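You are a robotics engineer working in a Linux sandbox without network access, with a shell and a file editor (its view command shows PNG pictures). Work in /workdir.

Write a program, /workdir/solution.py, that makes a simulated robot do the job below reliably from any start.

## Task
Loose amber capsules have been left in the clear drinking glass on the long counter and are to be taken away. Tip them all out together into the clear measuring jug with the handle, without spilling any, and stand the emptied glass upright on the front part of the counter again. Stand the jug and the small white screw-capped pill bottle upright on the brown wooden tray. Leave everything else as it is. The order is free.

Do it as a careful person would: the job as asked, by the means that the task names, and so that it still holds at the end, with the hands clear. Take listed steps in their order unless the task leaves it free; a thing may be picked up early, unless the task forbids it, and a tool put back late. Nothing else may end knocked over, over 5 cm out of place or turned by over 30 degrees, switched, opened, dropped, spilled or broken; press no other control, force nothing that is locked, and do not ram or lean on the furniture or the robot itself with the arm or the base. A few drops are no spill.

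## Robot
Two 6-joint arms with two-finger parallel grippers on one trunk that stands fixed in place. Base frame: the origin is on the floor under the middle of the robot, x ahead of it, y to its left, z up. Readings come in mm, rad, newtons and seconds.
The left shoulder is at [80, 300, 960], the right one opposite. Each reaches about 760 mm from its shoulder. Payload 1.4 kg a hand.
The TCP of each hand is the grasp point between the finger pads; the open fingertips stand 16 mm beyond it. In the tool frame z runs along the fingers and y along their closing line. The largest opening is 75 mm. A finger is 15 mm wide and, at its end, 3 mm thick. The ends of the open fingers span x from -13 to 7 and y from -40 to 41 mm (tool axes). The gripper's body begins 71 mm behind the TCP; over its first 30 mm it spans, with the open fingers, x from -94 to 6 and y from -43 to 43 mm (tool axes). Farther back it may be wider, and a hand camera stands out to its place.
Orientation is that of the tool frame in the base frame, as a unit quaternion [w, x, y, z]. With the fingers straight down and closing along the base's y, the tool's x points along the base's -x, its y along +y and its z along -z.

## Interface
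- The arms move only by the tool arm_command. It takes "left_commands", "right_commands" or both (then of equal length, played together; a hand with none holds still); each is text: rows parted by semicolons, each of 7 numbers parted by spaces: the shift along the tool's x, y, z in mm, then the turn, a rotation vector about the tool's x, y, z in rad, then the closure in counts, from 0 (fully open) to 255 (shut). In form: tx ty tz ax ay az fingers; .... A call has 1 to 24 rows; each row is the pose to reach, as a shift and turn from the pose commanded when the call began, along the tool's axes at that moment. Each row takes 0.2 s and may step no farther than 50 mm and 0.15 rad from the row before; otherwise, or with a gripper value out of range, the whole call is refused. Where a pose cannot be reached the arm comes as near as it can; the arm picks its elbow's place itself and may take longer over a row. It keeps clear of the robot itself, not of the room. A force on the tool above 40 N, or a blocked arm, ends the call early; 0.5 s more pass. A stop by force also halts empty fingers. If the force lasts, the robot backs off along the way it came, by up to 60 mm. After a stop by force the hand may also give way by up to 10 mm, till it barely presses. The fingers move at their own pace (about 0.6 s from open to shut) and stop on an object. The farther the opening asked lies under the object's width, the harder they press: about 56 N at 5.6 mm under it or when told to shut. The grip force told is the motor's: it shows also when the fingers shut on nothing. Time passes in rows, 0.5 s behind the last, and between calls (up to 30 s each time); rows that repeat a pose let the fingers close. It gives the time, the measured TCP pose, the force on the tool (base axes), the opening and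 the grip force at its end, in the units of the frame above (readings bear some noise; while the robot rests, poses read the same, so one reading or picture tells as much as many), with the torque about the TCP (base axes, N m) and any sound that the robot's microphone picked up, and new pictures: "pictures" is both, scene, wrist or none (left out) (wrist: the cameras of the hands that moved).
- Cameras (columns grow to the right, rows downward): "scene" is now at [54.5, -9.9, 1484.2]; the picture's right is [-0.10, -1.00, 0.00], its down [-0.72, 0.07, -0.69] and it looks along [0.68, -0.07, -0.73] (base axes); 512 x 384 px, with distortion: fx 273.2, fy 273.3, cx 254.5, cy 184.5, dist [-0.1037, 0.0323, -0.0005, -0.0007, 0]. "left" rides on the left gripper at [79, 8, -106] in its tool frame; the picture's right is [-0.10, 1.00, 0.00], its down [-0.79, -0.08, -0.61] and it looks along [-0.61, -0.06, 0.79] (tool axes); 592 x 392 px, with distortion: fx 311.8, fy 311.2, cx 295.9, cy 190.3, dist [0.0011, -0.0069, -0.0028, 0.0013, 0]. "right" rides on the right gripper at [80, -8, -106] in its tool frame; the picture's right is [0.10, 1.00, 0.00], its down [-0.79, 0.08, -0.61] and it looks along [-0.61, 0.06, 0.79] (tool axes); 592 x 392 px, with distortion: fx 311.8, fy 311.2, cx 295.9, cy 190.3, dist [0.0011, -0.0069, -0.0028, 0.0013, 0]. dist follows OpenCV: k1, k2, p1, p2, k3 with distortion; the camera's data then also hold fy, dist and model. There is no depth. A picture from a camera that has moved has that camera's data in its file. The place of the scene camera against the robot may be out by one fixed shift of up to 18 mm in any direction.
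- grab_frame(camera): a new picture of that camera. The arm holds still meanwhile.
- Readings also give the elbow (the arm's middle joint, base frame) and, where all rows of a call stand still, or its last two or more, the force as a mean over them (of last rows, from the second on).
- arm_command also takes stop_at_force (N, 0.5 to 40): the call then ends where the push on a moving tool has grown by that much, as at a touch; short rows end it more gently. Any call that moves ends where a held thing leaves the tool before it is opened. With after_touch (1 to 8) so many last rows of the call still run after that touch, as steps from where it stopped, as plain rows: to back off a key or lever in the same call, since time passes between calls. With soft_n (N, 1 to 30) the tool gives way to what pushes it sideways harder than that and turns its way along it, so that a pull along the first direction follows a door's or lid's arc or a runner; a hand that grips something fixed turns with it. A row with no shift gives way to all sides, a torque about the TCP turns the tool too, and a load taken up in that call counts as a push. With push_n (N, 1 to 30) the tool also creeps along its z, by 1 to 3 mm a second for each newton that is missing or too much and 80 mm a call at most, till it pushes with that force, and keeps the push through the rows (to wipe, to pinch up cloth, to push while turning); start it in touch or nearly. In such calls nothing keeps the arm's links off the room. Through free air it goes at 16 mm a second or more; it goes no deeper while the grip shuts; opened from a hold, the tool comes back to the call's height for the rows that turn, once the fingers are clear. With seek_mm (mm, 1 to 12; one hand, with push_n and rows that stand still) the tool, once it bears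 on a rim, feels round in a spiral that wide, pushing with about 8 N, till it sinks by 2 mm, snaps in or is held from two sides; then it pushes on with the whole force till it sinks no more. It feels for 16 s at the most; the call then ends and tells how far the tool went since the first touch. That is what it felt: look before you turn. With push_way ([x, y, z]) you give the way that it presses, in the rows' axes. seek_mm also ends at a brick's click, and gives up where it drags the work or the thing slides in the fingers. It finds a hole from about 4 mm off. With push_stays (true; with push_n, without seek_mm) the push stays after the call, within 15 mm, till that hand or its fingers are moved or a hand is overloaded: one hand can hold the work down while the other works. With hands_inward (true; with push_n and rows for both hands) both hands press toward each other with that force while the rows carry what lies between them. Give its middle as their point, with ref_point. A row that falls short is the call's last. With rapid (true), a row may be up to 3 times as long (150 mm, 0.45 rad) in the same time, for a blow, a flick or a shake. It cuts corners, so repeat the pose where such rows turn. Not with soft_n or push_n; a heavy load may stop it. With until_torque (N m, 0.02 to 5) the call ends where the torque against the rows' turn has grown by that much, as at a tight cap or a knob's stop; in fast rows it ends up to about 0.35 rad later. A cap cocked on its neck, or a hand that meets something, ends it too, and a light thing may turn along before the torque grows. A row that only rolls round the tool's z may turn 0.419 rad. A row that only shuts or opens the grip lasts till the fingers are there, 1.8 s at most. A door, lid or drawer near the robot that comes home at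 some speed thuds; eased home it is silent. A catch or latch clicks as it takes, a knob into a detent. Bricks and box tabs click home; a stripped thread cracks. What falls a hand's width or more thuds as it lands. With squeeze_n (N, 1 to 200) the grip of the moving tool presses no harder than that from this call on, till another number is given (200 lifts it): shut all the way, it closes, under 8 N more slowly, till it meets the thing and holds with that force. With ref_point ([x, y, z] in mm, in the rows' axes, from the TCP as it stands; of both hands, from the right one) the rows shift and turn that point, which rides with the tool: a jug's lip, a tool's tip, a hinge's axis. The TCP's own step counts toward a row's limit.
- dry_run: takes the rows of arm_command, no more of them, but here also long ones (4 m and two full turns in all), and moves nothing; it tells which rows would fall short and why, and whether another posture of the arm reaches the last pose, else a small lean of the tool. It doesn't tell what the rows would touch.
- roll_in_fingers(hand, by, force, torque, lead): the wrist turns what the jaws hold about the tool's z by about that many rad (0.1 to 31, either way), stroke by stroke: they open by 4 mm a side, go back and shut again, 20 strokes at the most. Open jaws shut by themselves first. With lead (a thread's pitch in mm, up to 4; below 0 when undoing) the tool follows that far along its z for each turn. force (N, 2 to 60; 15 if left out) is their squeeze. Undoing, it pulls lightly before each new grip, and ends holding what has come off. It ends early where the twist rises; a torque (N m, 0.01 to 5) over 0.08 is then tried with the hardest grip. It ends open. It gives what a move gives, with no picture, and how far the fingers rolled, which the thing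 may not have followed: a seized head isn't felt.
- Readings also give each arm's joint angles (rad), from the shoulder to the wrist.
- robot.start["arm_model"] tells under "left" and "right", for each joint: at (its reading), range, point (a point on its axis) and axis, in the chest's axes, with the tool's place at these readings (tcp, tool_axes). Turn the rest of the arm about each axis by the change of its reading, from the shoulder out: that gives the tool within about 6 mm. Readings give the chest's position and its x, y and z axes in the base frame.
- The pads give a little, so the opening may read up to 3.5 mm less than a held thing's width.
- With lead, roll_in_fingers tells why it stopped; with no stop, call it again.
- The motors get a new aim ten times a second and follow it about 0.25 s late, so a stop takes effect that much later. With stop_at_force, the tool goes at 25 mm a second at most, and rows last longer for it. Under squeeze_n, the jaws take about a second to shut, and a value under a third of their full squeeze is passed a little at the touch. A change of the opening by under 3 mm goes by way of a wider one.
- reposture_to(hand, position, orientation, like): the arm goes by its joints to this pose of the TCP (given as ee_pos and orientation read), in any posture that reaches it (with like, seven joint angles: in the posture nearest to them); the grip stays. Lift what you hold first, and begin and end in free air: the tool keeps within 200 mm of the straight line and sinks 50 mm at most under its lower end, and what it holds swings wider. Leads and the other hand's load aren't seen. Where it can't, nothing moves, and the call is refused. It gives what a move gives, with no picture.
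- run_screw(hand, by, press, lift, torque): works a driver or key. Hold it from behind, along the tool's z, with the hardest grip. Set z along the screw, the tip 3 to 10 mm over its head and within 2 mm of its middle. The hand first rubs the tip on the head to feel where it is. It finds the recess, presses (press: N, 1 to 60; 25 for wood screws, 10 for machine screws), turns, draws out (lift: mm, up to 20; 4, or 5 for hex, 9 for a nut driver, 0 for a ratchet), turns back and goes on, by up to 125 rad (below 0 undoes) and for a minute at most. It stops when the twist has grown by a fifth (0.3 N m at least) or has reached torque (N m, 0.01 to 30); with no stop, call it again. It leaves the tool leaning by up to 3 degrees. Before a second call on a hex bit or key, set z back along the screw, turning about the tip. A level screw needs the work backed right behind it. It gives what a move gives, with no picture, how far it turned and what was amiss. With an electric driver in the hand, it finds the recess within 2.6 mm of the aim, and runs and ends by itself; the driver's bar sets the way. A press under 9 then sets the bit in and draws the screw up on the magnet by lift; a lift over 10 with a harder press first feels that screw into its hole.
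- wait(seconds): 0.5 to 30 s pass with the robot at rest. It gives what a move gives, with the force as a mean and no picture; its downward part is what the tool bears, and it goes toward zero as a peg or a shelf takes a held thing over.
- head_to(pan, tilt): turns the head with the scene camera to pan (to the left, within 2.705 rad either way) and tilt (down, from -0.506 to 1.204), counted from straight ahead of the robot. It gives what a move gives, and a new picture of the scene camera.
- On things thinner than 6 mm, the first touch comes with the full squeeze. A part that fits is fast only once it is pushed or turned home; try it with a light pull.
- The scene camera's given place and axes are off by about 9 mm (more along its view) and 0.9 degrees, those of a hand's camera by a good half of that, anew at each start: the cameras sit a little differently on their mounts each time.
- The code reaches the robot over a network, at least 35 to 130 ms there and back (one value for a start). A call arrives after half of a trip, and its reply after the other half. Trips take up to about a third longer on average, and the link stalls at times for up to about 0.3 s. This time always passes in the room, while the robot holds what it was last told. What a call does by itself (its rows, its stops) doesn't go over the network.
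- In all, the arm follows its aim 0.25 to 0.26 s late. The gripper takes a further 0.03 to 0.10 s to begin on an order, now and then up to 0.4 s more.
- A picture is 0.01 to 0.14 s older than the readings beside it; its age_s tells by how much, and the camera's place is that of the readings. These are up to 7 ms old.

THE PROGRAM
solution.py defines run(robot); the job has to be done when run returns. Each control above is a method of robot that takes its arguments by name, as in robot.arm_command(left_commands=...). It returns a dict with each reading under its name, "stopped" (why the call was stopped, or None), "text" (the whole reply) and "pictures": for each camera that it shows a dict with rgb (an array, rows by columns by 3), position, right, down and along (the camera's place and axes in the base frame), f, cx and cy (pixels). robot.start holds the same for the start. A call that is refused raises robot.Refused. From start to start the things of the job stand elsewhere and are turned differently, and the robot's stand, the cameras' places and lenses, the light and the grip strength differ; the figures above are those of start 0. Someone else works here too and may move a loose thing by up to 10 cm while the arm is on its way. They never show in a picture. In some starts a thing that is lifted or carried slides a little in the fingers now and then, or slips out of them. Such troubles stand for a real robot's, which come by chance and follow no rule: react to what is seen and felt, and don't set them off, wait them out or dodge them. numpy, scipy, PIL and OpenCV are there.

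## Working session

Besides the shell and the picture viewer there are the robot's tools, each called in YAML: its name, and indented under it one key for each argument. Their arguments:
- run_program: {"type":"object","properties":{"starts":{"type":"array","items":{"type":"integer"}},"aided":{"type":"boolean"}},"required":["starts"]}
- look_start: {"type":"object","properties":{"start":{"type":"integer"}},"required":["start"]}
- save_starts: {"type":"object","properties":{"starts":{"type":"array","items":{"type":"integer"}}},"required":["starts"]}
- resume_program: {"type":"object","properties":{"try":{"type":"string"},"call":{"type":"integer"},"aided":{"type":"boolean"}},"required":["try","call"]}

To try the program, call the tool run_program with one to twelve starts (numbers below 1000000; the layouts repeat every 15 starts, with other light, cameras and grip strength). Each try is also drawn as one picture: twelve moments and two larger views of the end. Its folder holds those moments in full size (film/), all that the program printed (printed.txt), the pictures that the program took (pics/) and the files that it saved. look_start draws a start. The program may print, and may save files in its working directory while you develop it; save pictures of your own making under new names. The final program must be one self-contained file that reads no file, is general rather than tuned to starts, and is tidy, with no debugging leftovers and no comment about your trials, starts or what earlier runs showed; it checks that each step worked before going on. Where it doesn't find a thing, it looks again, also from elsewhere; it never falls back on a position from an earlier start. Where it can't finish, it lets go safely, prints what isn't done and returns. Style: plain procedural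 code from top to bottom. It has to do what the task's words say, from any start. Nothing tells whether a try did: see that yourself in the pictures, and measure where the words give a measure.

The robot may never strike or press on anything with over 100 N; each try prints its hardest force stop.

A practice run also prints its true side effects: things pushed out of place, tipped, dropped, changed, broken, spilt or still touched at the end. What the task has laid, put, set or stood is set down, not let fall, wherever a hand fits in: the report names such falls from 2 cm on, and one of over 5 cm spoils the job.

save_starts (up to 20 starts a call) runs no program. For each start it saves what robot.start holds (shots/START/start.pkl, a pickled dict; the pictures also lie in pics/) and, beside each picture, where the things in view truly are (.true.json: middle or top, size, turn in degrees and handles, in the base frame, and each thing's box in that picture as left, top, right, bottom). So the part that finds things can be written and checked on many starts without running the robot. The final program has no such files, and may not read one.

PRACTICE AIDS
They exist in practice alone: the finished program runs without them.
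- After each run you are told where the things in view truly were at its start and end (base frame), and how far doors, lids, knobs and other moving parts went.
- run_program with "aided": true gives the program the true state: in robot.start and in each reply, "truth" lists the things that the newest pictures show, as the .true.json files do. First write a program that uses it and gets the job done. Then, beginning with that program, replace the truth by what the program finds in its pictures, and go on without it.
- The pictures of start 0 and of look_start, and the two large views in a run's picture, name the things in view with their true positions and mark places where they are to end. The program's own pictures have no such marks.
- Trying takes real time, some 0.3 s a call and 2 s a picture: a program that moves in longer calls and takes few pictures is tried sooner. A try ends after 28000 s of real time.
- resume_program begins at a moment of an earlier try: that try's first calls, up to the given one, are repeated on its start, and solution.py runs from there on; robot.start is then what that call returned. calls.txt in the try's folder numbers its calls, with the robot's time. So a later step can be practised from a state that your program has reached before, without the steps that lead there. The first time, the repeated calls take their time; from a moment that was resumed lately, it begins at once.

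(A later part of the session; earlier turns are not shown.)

View /workdir/runs/015_start408/film.png

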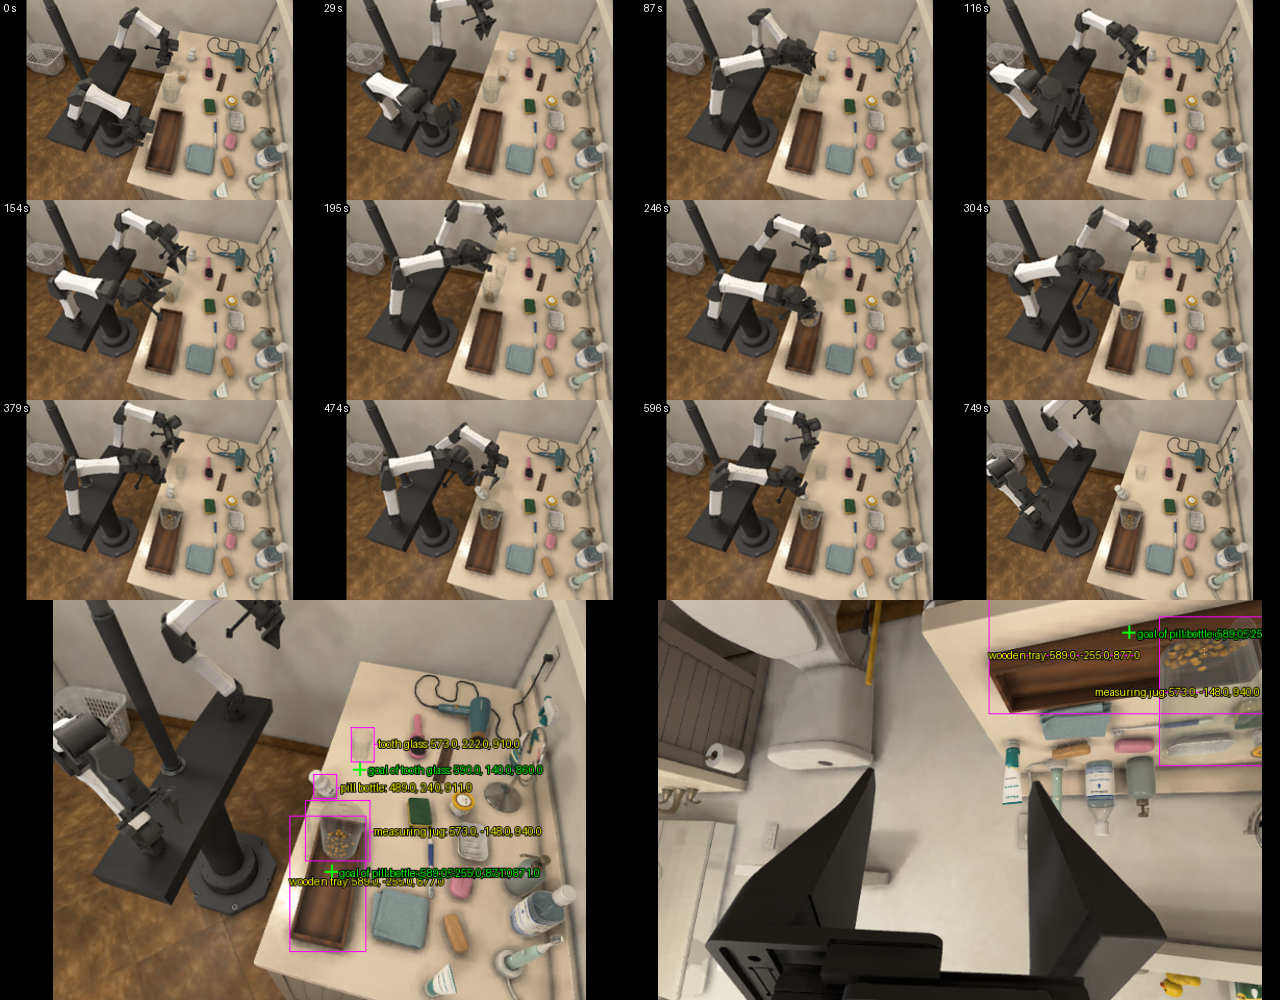

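```bash
cd /workdir; ls; ls dev; wc -l dev/p?.py
```

```text
__pycache__
dev
pics
runs
shots
solution.py
start0
tmp
__pycache__
ba1.py
ba2.py
ba3.py
cal.py
cal2.py
cam.py
e1.py
e2.py
e3.py
e4.py
ed.py
edg.py
exp1.py
fin.py
k2.py
kin.py
ld.py
mk.sh
mkcases.py
mock.py
mock2.py
mont.py
mv.py
p1.bak
p1.bak2
p1.bak3
p1.py
p2.bak
p2.bak2
p2.bak3
p2.py
p3.bak
p3.bak2
p3.bak3
p3.py
p4.bak
p4.bak2
p4.bak3
p4.py
resume.py
stage.py
t1.py
t10.py
t11.py
t12.py
t13.py
t14.py
t15.py
t16.py
t17.py
t18.py
t19.py
t2.py
t20.py
t21.py
t22.py
t23.py
t24.py
t25.py
t26.py
t27.py
t28.py
t29.py
t3.py
t30.py
t31.py
t32.py
t33.py
t34.py
t35.py
t36.py
t37.py
t38.py
t39.py
t4.py
t40.py
t41.py
t42.py
t43.py
t44.py
t45.py
t46.py
t47.py
t48.py
t49.py
t5.py
t50.py
t51.py
t52.py
t6.py
t7.py
t8.py
tc.py
v1.py
wrap.py
  358 dev/p1.py
  194 dev/p2.py
  271 dev/p3.py
  813 dev/p4.py
 1636 total
```

```bash
cd /workdir/dev; cat p1.py
```

```text
"""Tip the capsules from the glass into the jug, then stand the jug and the pill bottle on the tray.

The arms first look over the counter and calibrate themselves from those pictures. Things are
found by matching their outlines to the edges in the hand cameras' pictures, and are looked at
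again before and after every grasp. Lengths are in mm, angles in rad unless they are times DEG.
"""
from itertools import product
from types import SimpleNamespace

import cv2
import numpy as np
from scipy.spatial.distance import cdist
from scipy.spatial.transform import Rotation

DEG = np.pi / 180
UP = np.array([0.0, 0.0, 1.0])
SIDE = {"left": 1, "right": -1}
OTHER = {"left": "right", "right": "left"}


class Trouble(Exception):
    """A step did not work."""


# ---------------------------------------------------------------- the arms
# Joint angles are counted from: upper arm upright, forearm and fingers straight ahead.

UPPER_ARM, FOREARM, WRIST = 264.0, (245.0, 60.0), 74.0
WRIST_TO_TCP = np.array([44.0, 0.0, 166.3])
JOINT_LOW = np.array([-2.5, -1.535, -1.535, -1.535, -1.535, -2.059])
JOINT_HIGH = np.array([2.5, 2.059, 1.483, 1.535, 1.535, 2.059])
PLAY = np.array([0.09, 0.02, 0, 0, 0.05, 0.04]) * DEG
MIRROR = {"left": np.ones(6), "right": np.array([-1, 1, 1, 1, -1, -1])}


def turn(axis, angle):
    """Rotation matrices about x, y or z (axis 0, 1 or 2)."""
    m = np.zeros(np.shape(angle) + (3, 3))
    i, j = (axis + 1) % 3, (axis + 2) % 3
    m[..., axis, axis] = 1
    m[..., i, i] = m[..., j, j] = np.cos(angle)
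    m[..., j, i] = np.sin(angle)
    m[..., i, j] = -np.sin(angle)
    return m


def spin(vector):
    return Rotation.from_rotvec(vector).as_matrix()


def length(v):
    return np.linalg.norm(v, axis=-1)


def unit(v):
    return v / (length(v)[..., None] + 1e-12)


def apply(R, v):
    return (R @ np.asarray(v, float)[..., None])[..., 0]


def facing(heading, pitch, roll=0.0):
    """Tool axes for fingers that point along heading and pitch downwards, the camera underneath."""
    return turn(2, heading) @ turn(1, pitch + np.pi / 2) @ turn(2, roll)


def forward(hand, q):
    """TCP, tool axes, and a point on and the axis of each joint."""
    r1 = turn(2, q[..., 0])
    r2 = r1 @ turn(1, q[..., 1])
    r3 = r2 @ turn(1, q[..., 2])
    r4 = r3 @ turn(1, q[..., 3])
    R = r4 @ facing(q[..., 4], 0.0, q[..., 5])
    base = np.broadcast_to([60.0, 300.0 * SIDE[hand], 960.0], r1.shape[:-1])
    shoulder = base + 20 * r1[..., 0]
    elbow = shoulder + UPPER_ARM * r2[..., 2]
    fore = elbow + FOREARM[0] * r3[..., 0] + FOREARM[1] * r3[..., 2]
    wrist = fore + WRIST * r4[..., 0]
    points = np.stack([base, shoulder, elbow, fore, wrist, wrist], -2)
    axes = np.stack([r1[..., 2], r1[..., 1], r1[..., 1], r1[..., 1], r4[..., 2], R[..., 2]], -2)
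    return wrist + R @ WRIST_TO_TCP, R, points, axes


def inverse(hand, p, R):
    """Joint angles for a tool pose, NaN where it is out of reach."""
    w = p - R @ WRIST_TO_TCP - [60.0, 300.0 * SIDE[hand], 960.0]
    q1 = np.arctan2(w[..., 1], w[..., 0])
    local = turn(2, -q1) @ R
    slope = np.arctan2(-local[..., 2, 2], local[..., 0, 2])
    q5 = np.arcsin(np.clip(local[..., 1, 2], -1, 1))
    q6 = np.arctan2(local[..., 1, 0], local[..., 1, 1])
    ahead = length(w[..., :2]) - 20 - WRIST * np.cos(slope)
    above = w[..., 2] + WRIST * np.sin(slope)
    a, b, c = UPPER_ARM, np.hypot(*FOREARM), np.hypot(ahead, above)
    with np.errstate(invalid="ignore"):
        q2 = np.arctan2(ahead, above) - np.arccos((a * a + c * c - b * b) / (2 * a * c))
        q3 = np.arccos((c * c - a * a - b * b) / (2 * a * b)) - np.arctan2(*FOREARM)
    return np.stack([q1, q2, q3, slope - q2 - q3, q5, q6], -1)


def slack(state, hand, q):
    """How far the motors are from their limits and the elbow from being straight."""
    q = q - state.errors[hand][:6]
    room = np.minimum(np.minimum(q - JOINT_LOW, JOINT_HIGH - q).min(-1), q[..., 2] + 1.05)
    return np.nan_to_num(room, nan=-1.0)


def read_joints(reply, hand):
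    q = np.array(reply[hand + "_joint angles"])[[0, 1, 3, 4, 5, 6]]
    return (q - [0, 0, np.pi / 2, 0, np.pi / 2, 0]) * [-1, 1, 1, 1, 1, -1] * MIRROR[hand]


def weight_torques(hand, q, centres, weights):
    """Torques about the joints (N m) from weights (N) on the links behind them, the last on the tool."""
    points, axes = forward(hand, q)[2:]
    levers = np.cross(centres - points[:, None], -UP) @ axes[..., None]
    return np.triu(levers[..., 0] / 1000) @ np.array(weights, float)


def own_torques(hand, q):
    p, R, points = forward(hand, q)[:3]
    centres = np.vstack([(points[:-1] + points[1:]) / 2, p + R @ [-44, 0, -100]])
    return weight_torques(hand, q, centres, [0, 14.7, 9.8, 4.9, 3.9, 5.9])


def bend(hand, q):
    """How much the joints give, behind their motors, under the arm's own weight."""
    return own_torques(hand, q) * [0, 0.05, 0.05, 0.5, 0.6, 0] * DEG


def true_joints(state, hand, reply=None):
    reply = reply or state.reply
    q = read_joints(reply, hand)
    return q + state.errors[hand][:6] + bend(hand, q) - PLAY * reply.get(hand + "_way", 0)


def tool_pose(state, hand, reply=None):
    return forward(hand, true_joints(state, hand, reply))[:2]


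# Balls (x, y, z, radius) in the tool's axes; a finger's y counts from its inner face.
FINGER_BALLS = np.array([[-2, 2, 9, 7], [-5, 2, -3, 10], [-10, 3, -18, 13], [-9, 7, -38, 14], [-32, 6, -36, 13],
                         [-9, 12, -58, 16], [-35, 12, -58, 16], [-60, 12, -60, 15], [-83, 12, -66, 15]], float)
BODY_BALLS = np.array([[x, y, -88, 20] for x in (-12, -44, -76) for y in (-40, -14, 14, 40)]
                      + [[-44, 0, z, 33] for z in (-115, -145, -175)]
                      + [[x, 0, -119, 11] for x in (0, 20, 40, 60)], float)


def arm_balls(hand, q, opening):
    """Centres and radii of balls that cover the arm: fingers, gripper, camera, then the links."""
    p, R, points, axes = forward(hand, q)
    finger = FINGER_BALLS + [0, opening / 2, 0, 0]
    balls = np.vstack([finger, finger * [1, -1, 1, 1], BODY_BALLS, [87, 8 * SIDE[hand], -114, 17]])
    steps = np.linspace(0, 1, 5)[:, None]
    links = [points[..., j, None, :] * (1 - steps) + points[..., j + 1, None, :] * steps for j in (1, 2)]
    motor = points[..., 4, None, :] + 62 * axes[..., 4, None, :]
    centres = np.concatenate([p[..., None, :] + balls[:, :3] @ np.swapaxes(R, -1, -2), motor] + links, -2)
    return centres, np.r_[balls[:, 3], [45.0] * 11]


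# ---------------------------------------------------------------- cameras and self-calibration

FINGERTIP = np.array([4.0, 1.5, 15.0])
FINGER_CORNERS = [np.array([[6, 0, 16], [6, 4, 16], [-10, 0, 16], [-31, 0, -17], [6, 9, -17], [6, 0, -17]], float),
                  np.array([[-31, 0, -17], [6, 9, -17], [6, 0, -17], [-57, 0, -42], [6, 25, -52], [6, 25, -70],
                            [6, 0, -70], [-57, 0, -70]], float)]
PALM_CORNERS = np.array([[x, y, z] for x in (6, -94) for y in (-45, 45) for z in (-63, -85)], float)


def camera_axes(picture):
    return Rotation.from_matrix(np.column_stack([picture[k] for k in ("right", "down", "along")])).as_matrix()


def nominal_mount(start, hand):
    """The hand camera's given place and axes in the tool's axes."""
    p, R = forward(hand, read_joints(start, hand))[:2]
    picture = start["pictures"][hand]
    return (picture["position"] - p) @ R, R.T @ camera_axes(picture)


def mount(state, hand):
    place, axes = state.mounts[hand]
    return place + state.errors[hand][6:9], spin(state.errors[hand][9:]) @ axes


def camera_pose(state, hand, reply):
    p, R = tool_pose(state, hand, reply)
    place, axes = mount(state, hand)
    return p + R @ place, R @ axes


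def lens_matrix(picture):
    return np.array([[picture["f"], 0, picture["cx"]], [0, picture["fy"], picture["cy"]], [0, 0, 1]])


def new_view(hand, picture, reply):
    """A picture, freed of its distortion, with the readings that go with it."""
    K = lens_matrix(picture)
    rgb = cv2.undistort(np.ascontiguousarray(picture["rgb"]), K, np.array(picture["dist"], float))
    return SimpleNamespace(hand=hand, rgb=rgb, reply=reply, focal=np.diag(K)[:2], middle=K[:2, 2])


def pixels(view, local):
    """Pixels of points that are given in the camera's axes."""
    return local[..., :2] / np.maximum(local[..., 2:], 1.0) * view.focal + view.middle


def project(view, points):
    return pixels(view, (points - view.place) @ view.axes)


def cross_matrix(v):
    return np.cross(np.eye(3), v[..., None, :])


def pixel_slopes(view, local):
    """How the pixels of points change with the points, in the camera's axes."""
    depth = np.maximum(local[:, 2], 50.0)[:, None]
    slopes = np.concatenate([np.eye(2) / depth[..., None], (-local[:, :2] / depth ** 2)[..., None]], 2)
    return slopes * view.focal[:, None]


def fingertip_points(opening):
    return (FINGERTIP + [0, opening / 2, 0]) * np.array([[1, 1, 1], [1, -1, 1]])


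def fingertip_pixels(state, views):
    """Where one camera sees the tips of its open fingers, which are dark in all of its pictures."""
    grey = np.max([v.rgb.mean(2) for v in views], 0).astype(np.float32)
    place, axes = state.mounts[views[0].hand]
    tips = []
    for u, v in pixels(views[0], (fingertip_points(75) - place) @ axes).astype(int):
        window = cv2.resize(grey[v - 45:v + 45, u - 45:u + 45], None, fx=4, fy=4)
        dark = window < np.percentile(window, [3, 70]).mean()
        labels, boxes = cv2.connectedComponentsWithStats(dark.astype(np.uint8))[1:3]
        rows, columns = np.nonzero(labels == 1 + boxes[1:, cv2.CC_STAT_AREA].argmax())
        tip = np.array([columns[rows < rows.min() + 12].mean(), rows.min()])
        tips.append((tip + 0.5) / 4 - 0.5 + [u - 45, v - 45])
    return np.array(tips)


def feature_tracks(views, posed):
    """Rows of (view, track, column, row) for spots that several pictures show.

    Once the views are posed, only spots that agree with their poses are paired."""
    parent = {}

    def root(node):
        while parent.setdefault(node, node) != node:
            node = parent[node]
        return node

    for i, a in enumerate(views):
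        for j, b in enumerate(views[:i]):
            rays_a = np.c_[(a.spots - a.middle) / a.focal, np.ones(len(a.spots))] @ a.axes.T
            rays_b = np.c_[(b.spots - b.middle) / b.focal, np.ones(len(b.spots))] @ b.axes.T
            miss = np.abs(unit(np.cross(b.place - a.place, rays_a)) @ unit(rays_b).T)
            unlike = np.sqrt(np.maximum(2 - 2 * a.looks @ b.looks.T, 0)) + (miss > (0.012 if posed else 0.14))
            best, two = unlike.argmin(1), np.partition(unlike, 1, axis=1)
            mutual = unlike.argmin(0)[best] == np.arange(len(best))
            pairs = np.flatnonzero(mutual & (two[:, 0] < 0.8 * two[:, 1]) & (two[:, 0] < 0.45))
            if not posed and len(pairs) >= 12:
                agree = cv2.findEssentialMat(a.spots[pairs], b.spots[best[pairs]],
                                             np.vstack([np.c_[np.diag(a.focal), a.middle], UP]),
                                             cv2.USAC_MAGSAC, 0.999, 1.0)[1]
                pairs = pairs[:0] if agree is None else pairs[agree.ravel() > 0]
            if len(pairs) >= (5 if posed else 12):
                for k in pairs:
                    parent[root((i, k))] = root((j, best[k]))
    groups = {}
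    for node in list(parent):
        groups.setdefault(root(node), []).append(node)
    tracks = [g for g in groups.values() if len({i for i, k in g}) == len(g)]
    return np.array([(i, n, *views[i].spots[k]) for n, g in enumerate(tracks) for i, k in g]).reshape(-1, 4)


def adjust(state, views, tracks, tips, widest):
    """Bundle adjustment of each arm's six joint offsets and its camera's shift and turn on its mount.

    Every view also gets a small error of its own. Returns the number of sightings that agree."""
    seen_in, track, seen_at = tracks[:, 0].astype(int), tracks[:, 1].astype(int), tracks[:, 2:]
    n_views, n_tracks = len(views), track.max() + 1
    arm_spread = np.r_[np.array([1.5, 0.4, 0.4, 2.5, 1.5, 2.0]) * DEG, [5.0] * 3, [0.4 * DEG] * 3]
    spread = np.r_[arm_spread, arm_spread, np.tile([0.5] * 3 + [0.12 * DEG] * 3, n_views)]
    x = np.r_[state.errors["left"], state.errors["right"], np.zeros(6 * n_views)]
    first = {"left": 0, "right": 12}
    state.errors = {hand: x[k:k + 12] for hand, k in first.items()}
    spots = None
    for step in range(22):
        chain = np.eye(6 * n_views, len(x), 24)
        for i, view in enumerate(views):
            own, k = x[24 + 6 * i:30 + 6 * i], first[view.hand]
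            place, axes = camera_pose(state, view.hand, view.reply)
            view.place, view.axes = place + own[:3], spin(own[3:]) @ axes
            R, points, joint_axes = forward(view.hand, true_joints(state, view.hand, view.reply))[1:]
            chain[6 * i:6 * i + 6, k:k + 12] = np.block([[np.cross(joint_axes, place - points).T, R, 0 * R],
                                                         [joint_axes.T, 0 * R, R]])
        places = np.array([v.place for v in views])[seen_in]
        axes = np.array([v.axes for v in views])[seen_in]
        if spots is None:
            rays = unit(apply(axes, np.c_[(seen_at - views[0].middle) / views[0].focal, np.ones(len(track))]))
            across = np.eye(3) * 1.001 - rays[:, :, None] * rays[:, None, :]
            lhs, rhs = np.zeros((n_tracks, 3, 3)), np.zeros((n_tracks, 3))
            np.add.at(lhs, track, across)
            np.add.at(rhs, track, apply(across, places + 600 * rays))
            spots = apply(np.linalg.inv(lhs), rhs)
        local = apply(np.swapaxes(axes, 1, 2), spots[track] - places)
        miss = seen_at - pixels(views[0], local)
        weight = (local[:, 2] > 80) / (max(0.6, widest * 0.75 ** step) ** 2 + length(miss) ** 2)
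        by_spot = pixel_slopes(views[0], local) @ np.swapaxes(axes, 1, 2)
        slopes = np.concatenate([-by_spot, by_spot @ cross_matrix(spots[track] - places), by_spot, miss[..., None]], 2)
        products = np.swapaxes(slopes, 1, 2) @ slopes * weight[:, None, None]
        of_view, of_spot = np.zeros((n_views, 10, 10)), np.zeros((n_tracks, 10, 10))
        np.add.at(of_view, seen_in, products)
        np.add.at(of_spot, track, products)
        coupling = np.zeros((n_tracks, n_views, 6, 3))
        coupling[track, seen_in] = products[:, :6, 6:9]
        coupling = coupling.reshape(n_tracks, -1, 3)
        loose = np.linalg.inv(of_spot[:, 6:9, 6:9] + 1e-6 * np.eye(3))
        lhs = -np.tensordot(coupling @ loose, coupling, ([0, 2], [0, 2]))
        rhs = of_view[:, :6, 9].ravel() - apply(coupling @ loose, of_spot[:, 6:9, 9]).sum(0)
        for i in range(n_views):
            lhs[6 * i:6 * i + 6, 6 * i:6 * i + 6] += of_view[i, :6, :6]
        lhs, rhs = chain.T @ lhs @ chain + np.diag(spread ** -2), chain.T @ rhs - x / spread ** 2
        for hand, k in first.items():
            place, axes = mount(state, hand)
            reach = fingertip_points(state.widest[hand]) - place
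            by_tip = pixel_slopes(views[0], reach @ axes) @ axes.T
            slopes = np.concatenate([-by_tip, by_tip @ cross_matrix(reach)], 2).reshape(4, 6)
            lhs[k + 6:k + 12, k + 6:k + 12] += slopes.T @ slopes / 0.4 ** 2
            rhs[k + 6:k + 12] += slopes.T @ (tips[hand] - pixels(views[0], reach @ axes)).ravel() / 0.4 ** 2
        change = np.linalg.solve(lhs, rhs)
        x += change
        spots += apply(loose, of_spot[:, 6:9, 9] - (chain @ change) @ coupling)
    return np.bincount(seen_in, length(miss) < 1, n_views)


def calibrate(state, views):
    """Find the errors of both arms and cameras from pictures of the same room."""
    sift = cv2.SIFT_create(contrastThreshold=0.012, enable_precise_upscale=True)
    tips = {}
    for hand in SIDE:
        own = [v for v in views if v.hand == hand]
        tips[hand] = fingertip_pixels(state, own)
        gripper = (np.max([v.rgb.mean(2) for v in own], 0) < 110).astype(np.uint8)
        for view in own:
            points, looks = sift.detectAndCompute(cv2.cvtColor(view.rgb, cv2.COLOR_RGB2GRAY),
                                                  1 - cv2.dilate(gripper, np.ones((11, 11))))
            view.spots = np.array([p.pt for p in points])
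            view.looks = np.sqrt(looks / looks.sum(1, keepdims=True))
            view.place, view.axes = camera_pose(state, hand, view.reply)
    for posed, widest in ((False, 15.0), (True, 4.0), (True, 2.0)):
        tracks = feature_tracks(views, posed)
        if len(tracks) < 100:
            return False
        agreeing = adjust(state, views, tracks, tips, widest)
    return all(np.median([n for n, v in zip(agreeing, views) if v.hand == hand]) >= 25 for hand in SIDE)
```

```bash
cd /workdir/dev; cat p2.py
```

```text
# ---------------------------------------------------------------- seeing things
# A thing's pose is the middle of its foot (x, y, z), its lean about x and y, and its turn about its axis.

def ring(height, radius, count, opaque=False):
    """Rows of point, direction and outward normal; a line with no normal shows from all sides."""
    out = turn(2, np.arange(count) * 2 * np.pi / count)
    return np.c_[radius * out[..., 0] + height * UP, out[..., 1], opaque * out[..., 0]]


def line(a, b, count, normal=(0, 0, 0)):
    a, b = np.array(a, float), np.array(b, float)
    return np.array([[*(a + (b - a) * (k + 0.5) / count), *unit(b - a), *normal] for k in range(count)])


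def rectangle(half_length, half_width, height, facing_out=0):
    corners = np.array([[half_length, half_width, height]] * 4) * [[1, 1, 1], [-1, 1, 1], [-1, -1, 1], [1, -1, 1]]
    return np.vstack([line(a, b, int(length(b - a) / 28), facing_out * np.cross(unit(b - a), UP))
                      for a, b in zip(corners, np.roll(corners, -1, 0))])


def flank(heights, radii, count):
    """Rows of height, radius and slope along the side of a round thing."""
    z = np.interp(np.arange(count) + 0.5, [0, count], [heights[0], heights[-1]])
    below, at, above = (np.interp(z + step, heights, radii) for step in (-0.5, 0, 0.5))
    return np.c_[z, at, above - below]


def tint(points, amber=0.0, dark=0.0, white=0.0):
    """Rows of point, and how much each colour there speaks for the thing."""
    return np.c_[points[:, :3], np.tile([amber, dark, white], (len(points), 1))]


def new_shape(lines, side=np.zeros((0, 3)), tints=np.zeros((0, 6)), step=5.0, turns=(0.0,), lying=0.0):
    """What shows of a thing, and how to search for it. If it is on its side, lying is the height of its axis."""
    return SimpleNamespace(lines=np.vstack(lines), flank=side, tints=tints, step=step, turns=np.array(turns),
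                           lying=lying)


GLASS_SIDE = [0, 15, 30, 45, 60, 85, 100], [29, 30.3, 33, 34.3, 35.3, 36.5, 37]
BOTTLE_SIDE = [0, 62, 72, 80, 100], [26, 26, 21.5, 21.5, 21.5]
JUG_SIDE = [0, 145], [49, 58.3]
HANDLE_OUT = 94.0
TRAY_HALF, TRAY_WALL, TRAY_FLOOR, TRAY_HEIGHT = np.array([178.2, 67.0]), 8.0, 7.0, 32.0

GLASS = new_shape([ring(100, 36.5, 20), ring(0.5, 28.5, 10)], flank(*GLASS_SIDE, 16))
FULL_GLASS = new_shape([ring(100, 36.5, 20), ring(0.5, 28.5, 10, True), ring(13, 25, 10, True)], GLASS.flank,
                       tint(np.vstack([ring(19, 7, 3), ring(19, 17, 7)]), amber=0.3))
BOTTLE = new_shape([ring(99, 20.7, 16), ring(79.5, 21.3, 8, True), ring(55, 26, 16, True), ring(1.5, 25.5, 12, True)],
                   np.vstack([flank([3, 60], [26, 26], 8), flank([63, 75], [25.5, 19.5], 2),
                              flank([81, 98], [21.3, 21.3], 4)]),
                   tint(np.vstack([ring(z, 10, 3) for z in (18, 34, 50, 95)]), white=0.12))
LYING_BOTTLE = new_shape([BOTTLE.lines], BOTTLE.flank, BOTTLE.tints, 9.0, np.arange(0, 360, 15) * DEG, 26.0)
JUG = new_shape([ring(145, 57.7, 20), ring(0, 39.5, 16), ring(1, 49.3, 12)], flank(*JUG_SIDE, 16), step=6.0)
HANDLE = new_shape([line([-36, y, 140], [-5, y, 140], 3) for y in (-9, 9)]
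                   + [line([-141, y, 145], [-163, y / 6, 145], 3) for y in (-30, 30)], flank([50, 128], [8.5, 8.5], 10))
TRAY = new_shape([rectangle(*TRAY_HALF, TRAY_HEIGHT), rectangle(*TRAY_HALF, 0, 1)],
                 tints=np.vstack([tint(rectangle(*TRAY_HALF - 14, 20), dark=1),
                                  tint(rectangle(*TRAY_HALF + 22, 20), dark=-0.5)]),
                 step=22.0, turns=np.arange(0, 180, 10) * DEG)
COUNTER_EDGE = new_shape([line([x, -400, z], [x, 500, z], 24) for x, z in ((0, 0), (-2, -34))],
                         step=4.0, turns=np.arange(-8, 8.1, 0.5) * DEG)


def prepare(state, view):
    """Pose a view, and mark its edges, its colours and what the robot itself hides in it."""
    view.place, view.axes = camera_pose(state, view.hand, view.reply)
    clear = np.ones(view.rgb.shape[:2], np.float32)
    p, R = tool_pose(state, view.hand, view.reply)
    gap = [0, view.reply[view.hand + "_opening"] / 2, 0]
    for corners in [(c + gap) * [1, side, 1] for c in FINGER_CORNERS for side in (1, -1)] + [PALM_CORNERS]:
        cv2.fillConvexPoly(clear, cv2.convexHull(project(view, p + corners @ R.T).round().astype(np.int32)), 0)
    other = OTHER[view.hand]
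    centres, radii = arm_balls(other, true_joints(state, other, view.reply), view.reply[other + "_opening"])
    for local, radius in zip((centres - view.place) @ view.axes, radii):
        if local[2] > radius + 20:
            size = radius * view.focal[0] * length(local) / local[2] ** 2
            cv2.circle(clear, pixels(view, local).round().astype(int), int(size), 0, -1)
    clear[:2] = clear[-2:] = clear[:, :2] = clear[:, -2:] = 0
    clear = cv2.erode(clear, np.ones((7, 7)))

    logs = np.log(cv2.GaussianBlur(view.rgb.astype(np.float32), (0, 0), 0.8) + 20)
    light, warmth = logs.mean(2), logs[..., 0] - logs[..., 2]
    tones = np.dstack([light, 1.5 * warmth])
    gx, gy = cv2.Scharr(tones, -1, 1, 0) / 32, cv2.Scharr(tones, -1, 0, 1) / 32
    xx, yy, xy = (gx * gx).sum(2), (gy * gy).sum(2), (gx * gy).sum(2)
    power = xx + yy + 1e-12
    grain = np.percentile(power[clear > 0], 25)
    crest = clear * power / cv2.dilate(power, None) / (power + cv2.GaussianBlur(power, (0, 0), 3) + 4 * grain)
    view.edges = {0: np.dstack([(xx - yy) * crest, 2 * xy * crest, clear])}

    bright = (light > np.percentile(light[clear > 0], 50)) & (clear > 0)
    light, warmth = light - np.median(light[bright]), warmth - np.median(warmth[bright])
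    redness = logs[..., 0] - logs[..., 1] - np.median((logs[..., 0] - logs[..., 1])[bright])
    amber = (warmth > 0.22) & (light > -1.0) & (redness < 0.55 * warmth)
    view.colours = np.dstack([amber, light < -0.55, (warmth < -0.06) & (light > -0.7), clear > 0]) * clear[..., None]
    return view


def sample(image, at):
    return cv2.remap(image, np.clip(at, -9, 9999).astype(np.float32), None, cv2.INTER_LINEAR)


def edges_at(view, at, spread):
    """The view's edges at some pixels, widened so that they still count about that many pixels off."""
    sigma = int(2 ** np.floor(np.clip(np.log2(spread + 1e-3) + 0.5, -1, 4)))
    if sigma not in view.edges:
        blurred = cv2.GaussianBlur(view.edges[0], (0, 0), sigma)
        view.edges[sigma] = blurred[::sigma, ::sigma] * np.float32([1 + sigma / 2, 1 + sigma / 2, 1])
    return sample(view.edges[sigma], at / max(sigma, 1))


def pose_axes(poses):
    return turn(0, poses[..., 3]) @ turn(1, poses[..., 4]) @ turn(2, poses[..., 5])


def outline(shape, view, feet, axes):
    """Points and directions of a thing's outline in the camera's axes, and which of them face it."""
    feet, axes = (feet - view.place) @ view.axes, view.axes.T @ axes
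    feet, to_camera = feet[:, None].astype(np.float32), np.swapaxes(axes, 1, 2).astype(np.float32)
    points, ways, normals = [part.astype(np.float32) @ to_camera for part in np.split(shape.lines, 3, 1)]
    points += feet
    shown = (points * normals).sum(-1) <= 0
    z, radius, slope = shape.flank.astype(np.float32).T[..., None]
    axis = to_camera[:, 2:]
    above = -(feet * axis).sum(-1, keepdims=True)
    towards = -feet - above * axis
    cosine = (radius + slope * (above - z)) / length(towards)[..., None]
    across = np.sqrt(np.maximum(1 - cosine ** 2, 0)) * np.cross(axis, unit(towards))
    for out in (cosine * unit(towards) + across, cosine * unit(towards) - across):
        points = np.concatenate([points, feet + z * axis + radius * out], 1)
        ways = np.concatenate([ways, axis + slope * out], 1)
        shown = np.concatenate([shown, np.abs(cosine[..., 0]) < 1], 1)
    return points, ways, shown & (points[..., 2] > 30)


def agreement(shape, views, poses, blur=0.0):
    """How well the pictures bear out each pose, from about 0 to 1, and how many pictures' worth is seen."""
    feet, axes = poses[:, :3], pose_axes(poses)
    edges = colour = seen = seen_colour = share = 0
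    for view in views:
        points, ways, shown = outline(shape, view, feet, axes)
        du, dv = np.moveaxis(ways[..., :2] * points[..., 2:] - points[..., :2] * ways[..., 2:], -1, 0)
        spread = blur * view.focal[0] / length(np.median(feet, 0) - view.place)
        found = edges_at(view, pixels(view, points), spread) * shown[..., None]
        alike = found[..., 0] * (dv * dv - du * du) - found[..., 1] * 2 * du * dv
        edges += (alike / (du * du + dv * dv + 1e-6)).mean(1)
        seen += found[..., 2].mean(1)
        share += found[..., 2].sum(1) / np.maximum(shown.sum(1), 1)
        if len(shape.tints):
            spots = (feet[:, None] + shape.tints[:, :3] @ np.swapaxes(axes, 1, 2) - view.place) @ view.axes
            found = sample(view.colours, pixels(view, spots)) * (spots[..., 2:] > 30)
            colour += (found[..., :3] * shape.tints[:, 3:]).sum(-1).mean(1)
            seen_colour += found[..., 3].mean(1)
    doubt = 0.15 * np.sqrt(len(views))
    return edges / (seen + doubt) + colour / (seen_colour + doubt), share


def refine(shape, views, pose, steps, rounds=7):
    """The best pose near a given one. Each row of steps is a way in which it may be off, and how far."""
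    chance = np.random.default_rng(0)
    sizes = length(steps * [1, 1, 1, 60, 60, 100])
    middle, cover = np.zeros(len(steps)), np.eye(len(steps))
    for _ in range(rounds):
        tries = chance.multivariate_normal(middle, cover, 60 * len(steps))
        blur = 0.45 * np.sqrt(np.mean(np.diag(cover) * sizes ** 2))
        merit = agreement(shape, views, pose + tries @ steps, blur)[0] * np.exp(-0.01 * length(tries) ** 2)
        best = tries[np.argsort(-merit)[:len(tries) // 8]]
        middle, cover = best.mean(0), 0.8 * np.cov(best.T) + 0.15 * cover
    score, seen = agreement(shape, views, (pose + middle @ steps)[None])
    return pose + middle @ steps, score[0], seen[0]


def resting_steps(shape, across, up):
    """The ways in which the pose of a thing on the counter may be off."""
    turns = [across / 70, 0] if shape.lying else [0, across / 200 * (len(shape.turns) > 1)]
    steps = np.diag([across, across, up, 0, *turns])
    return steps[steps.any(1)]


def search(shape, views, low, high, height):
    """The best pose on a floor of that height, with the foot in a rectangle."""
    x, y, yaw = np.meshgrid(*[np.arange(a, b + 1, shape.step) for a, b in zip(low, high)], shape.turns, indexing="ij")
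    angles = [0 * x + np.pi / 2, yaw, 0 * x] if shape.lying else [0 * x, 0 * x, yaw]
    poses = np.stack([x, y, 0 * x + height + shape.lying, *angles], -1).reshape(-1, 6)
    scores = np.concatenate([agreement(shape, views, part, 0.5 * shape.step)[0]
                             for part in np.array_split(poses, len(poses) // 2000 + 1)])
    fits = []
    for _ in range(3):
        pose = poses[scores.argmax()]
        fits.append(refine(shape, views, pose, resting_steps(shape, 0.6 * shape.step, 1.0)))
        scores[length(poses[:, :2] - pose[:2]) < 3 * shape.step] = -1
    return max(fits, key=lambda fit: fit[1])
```

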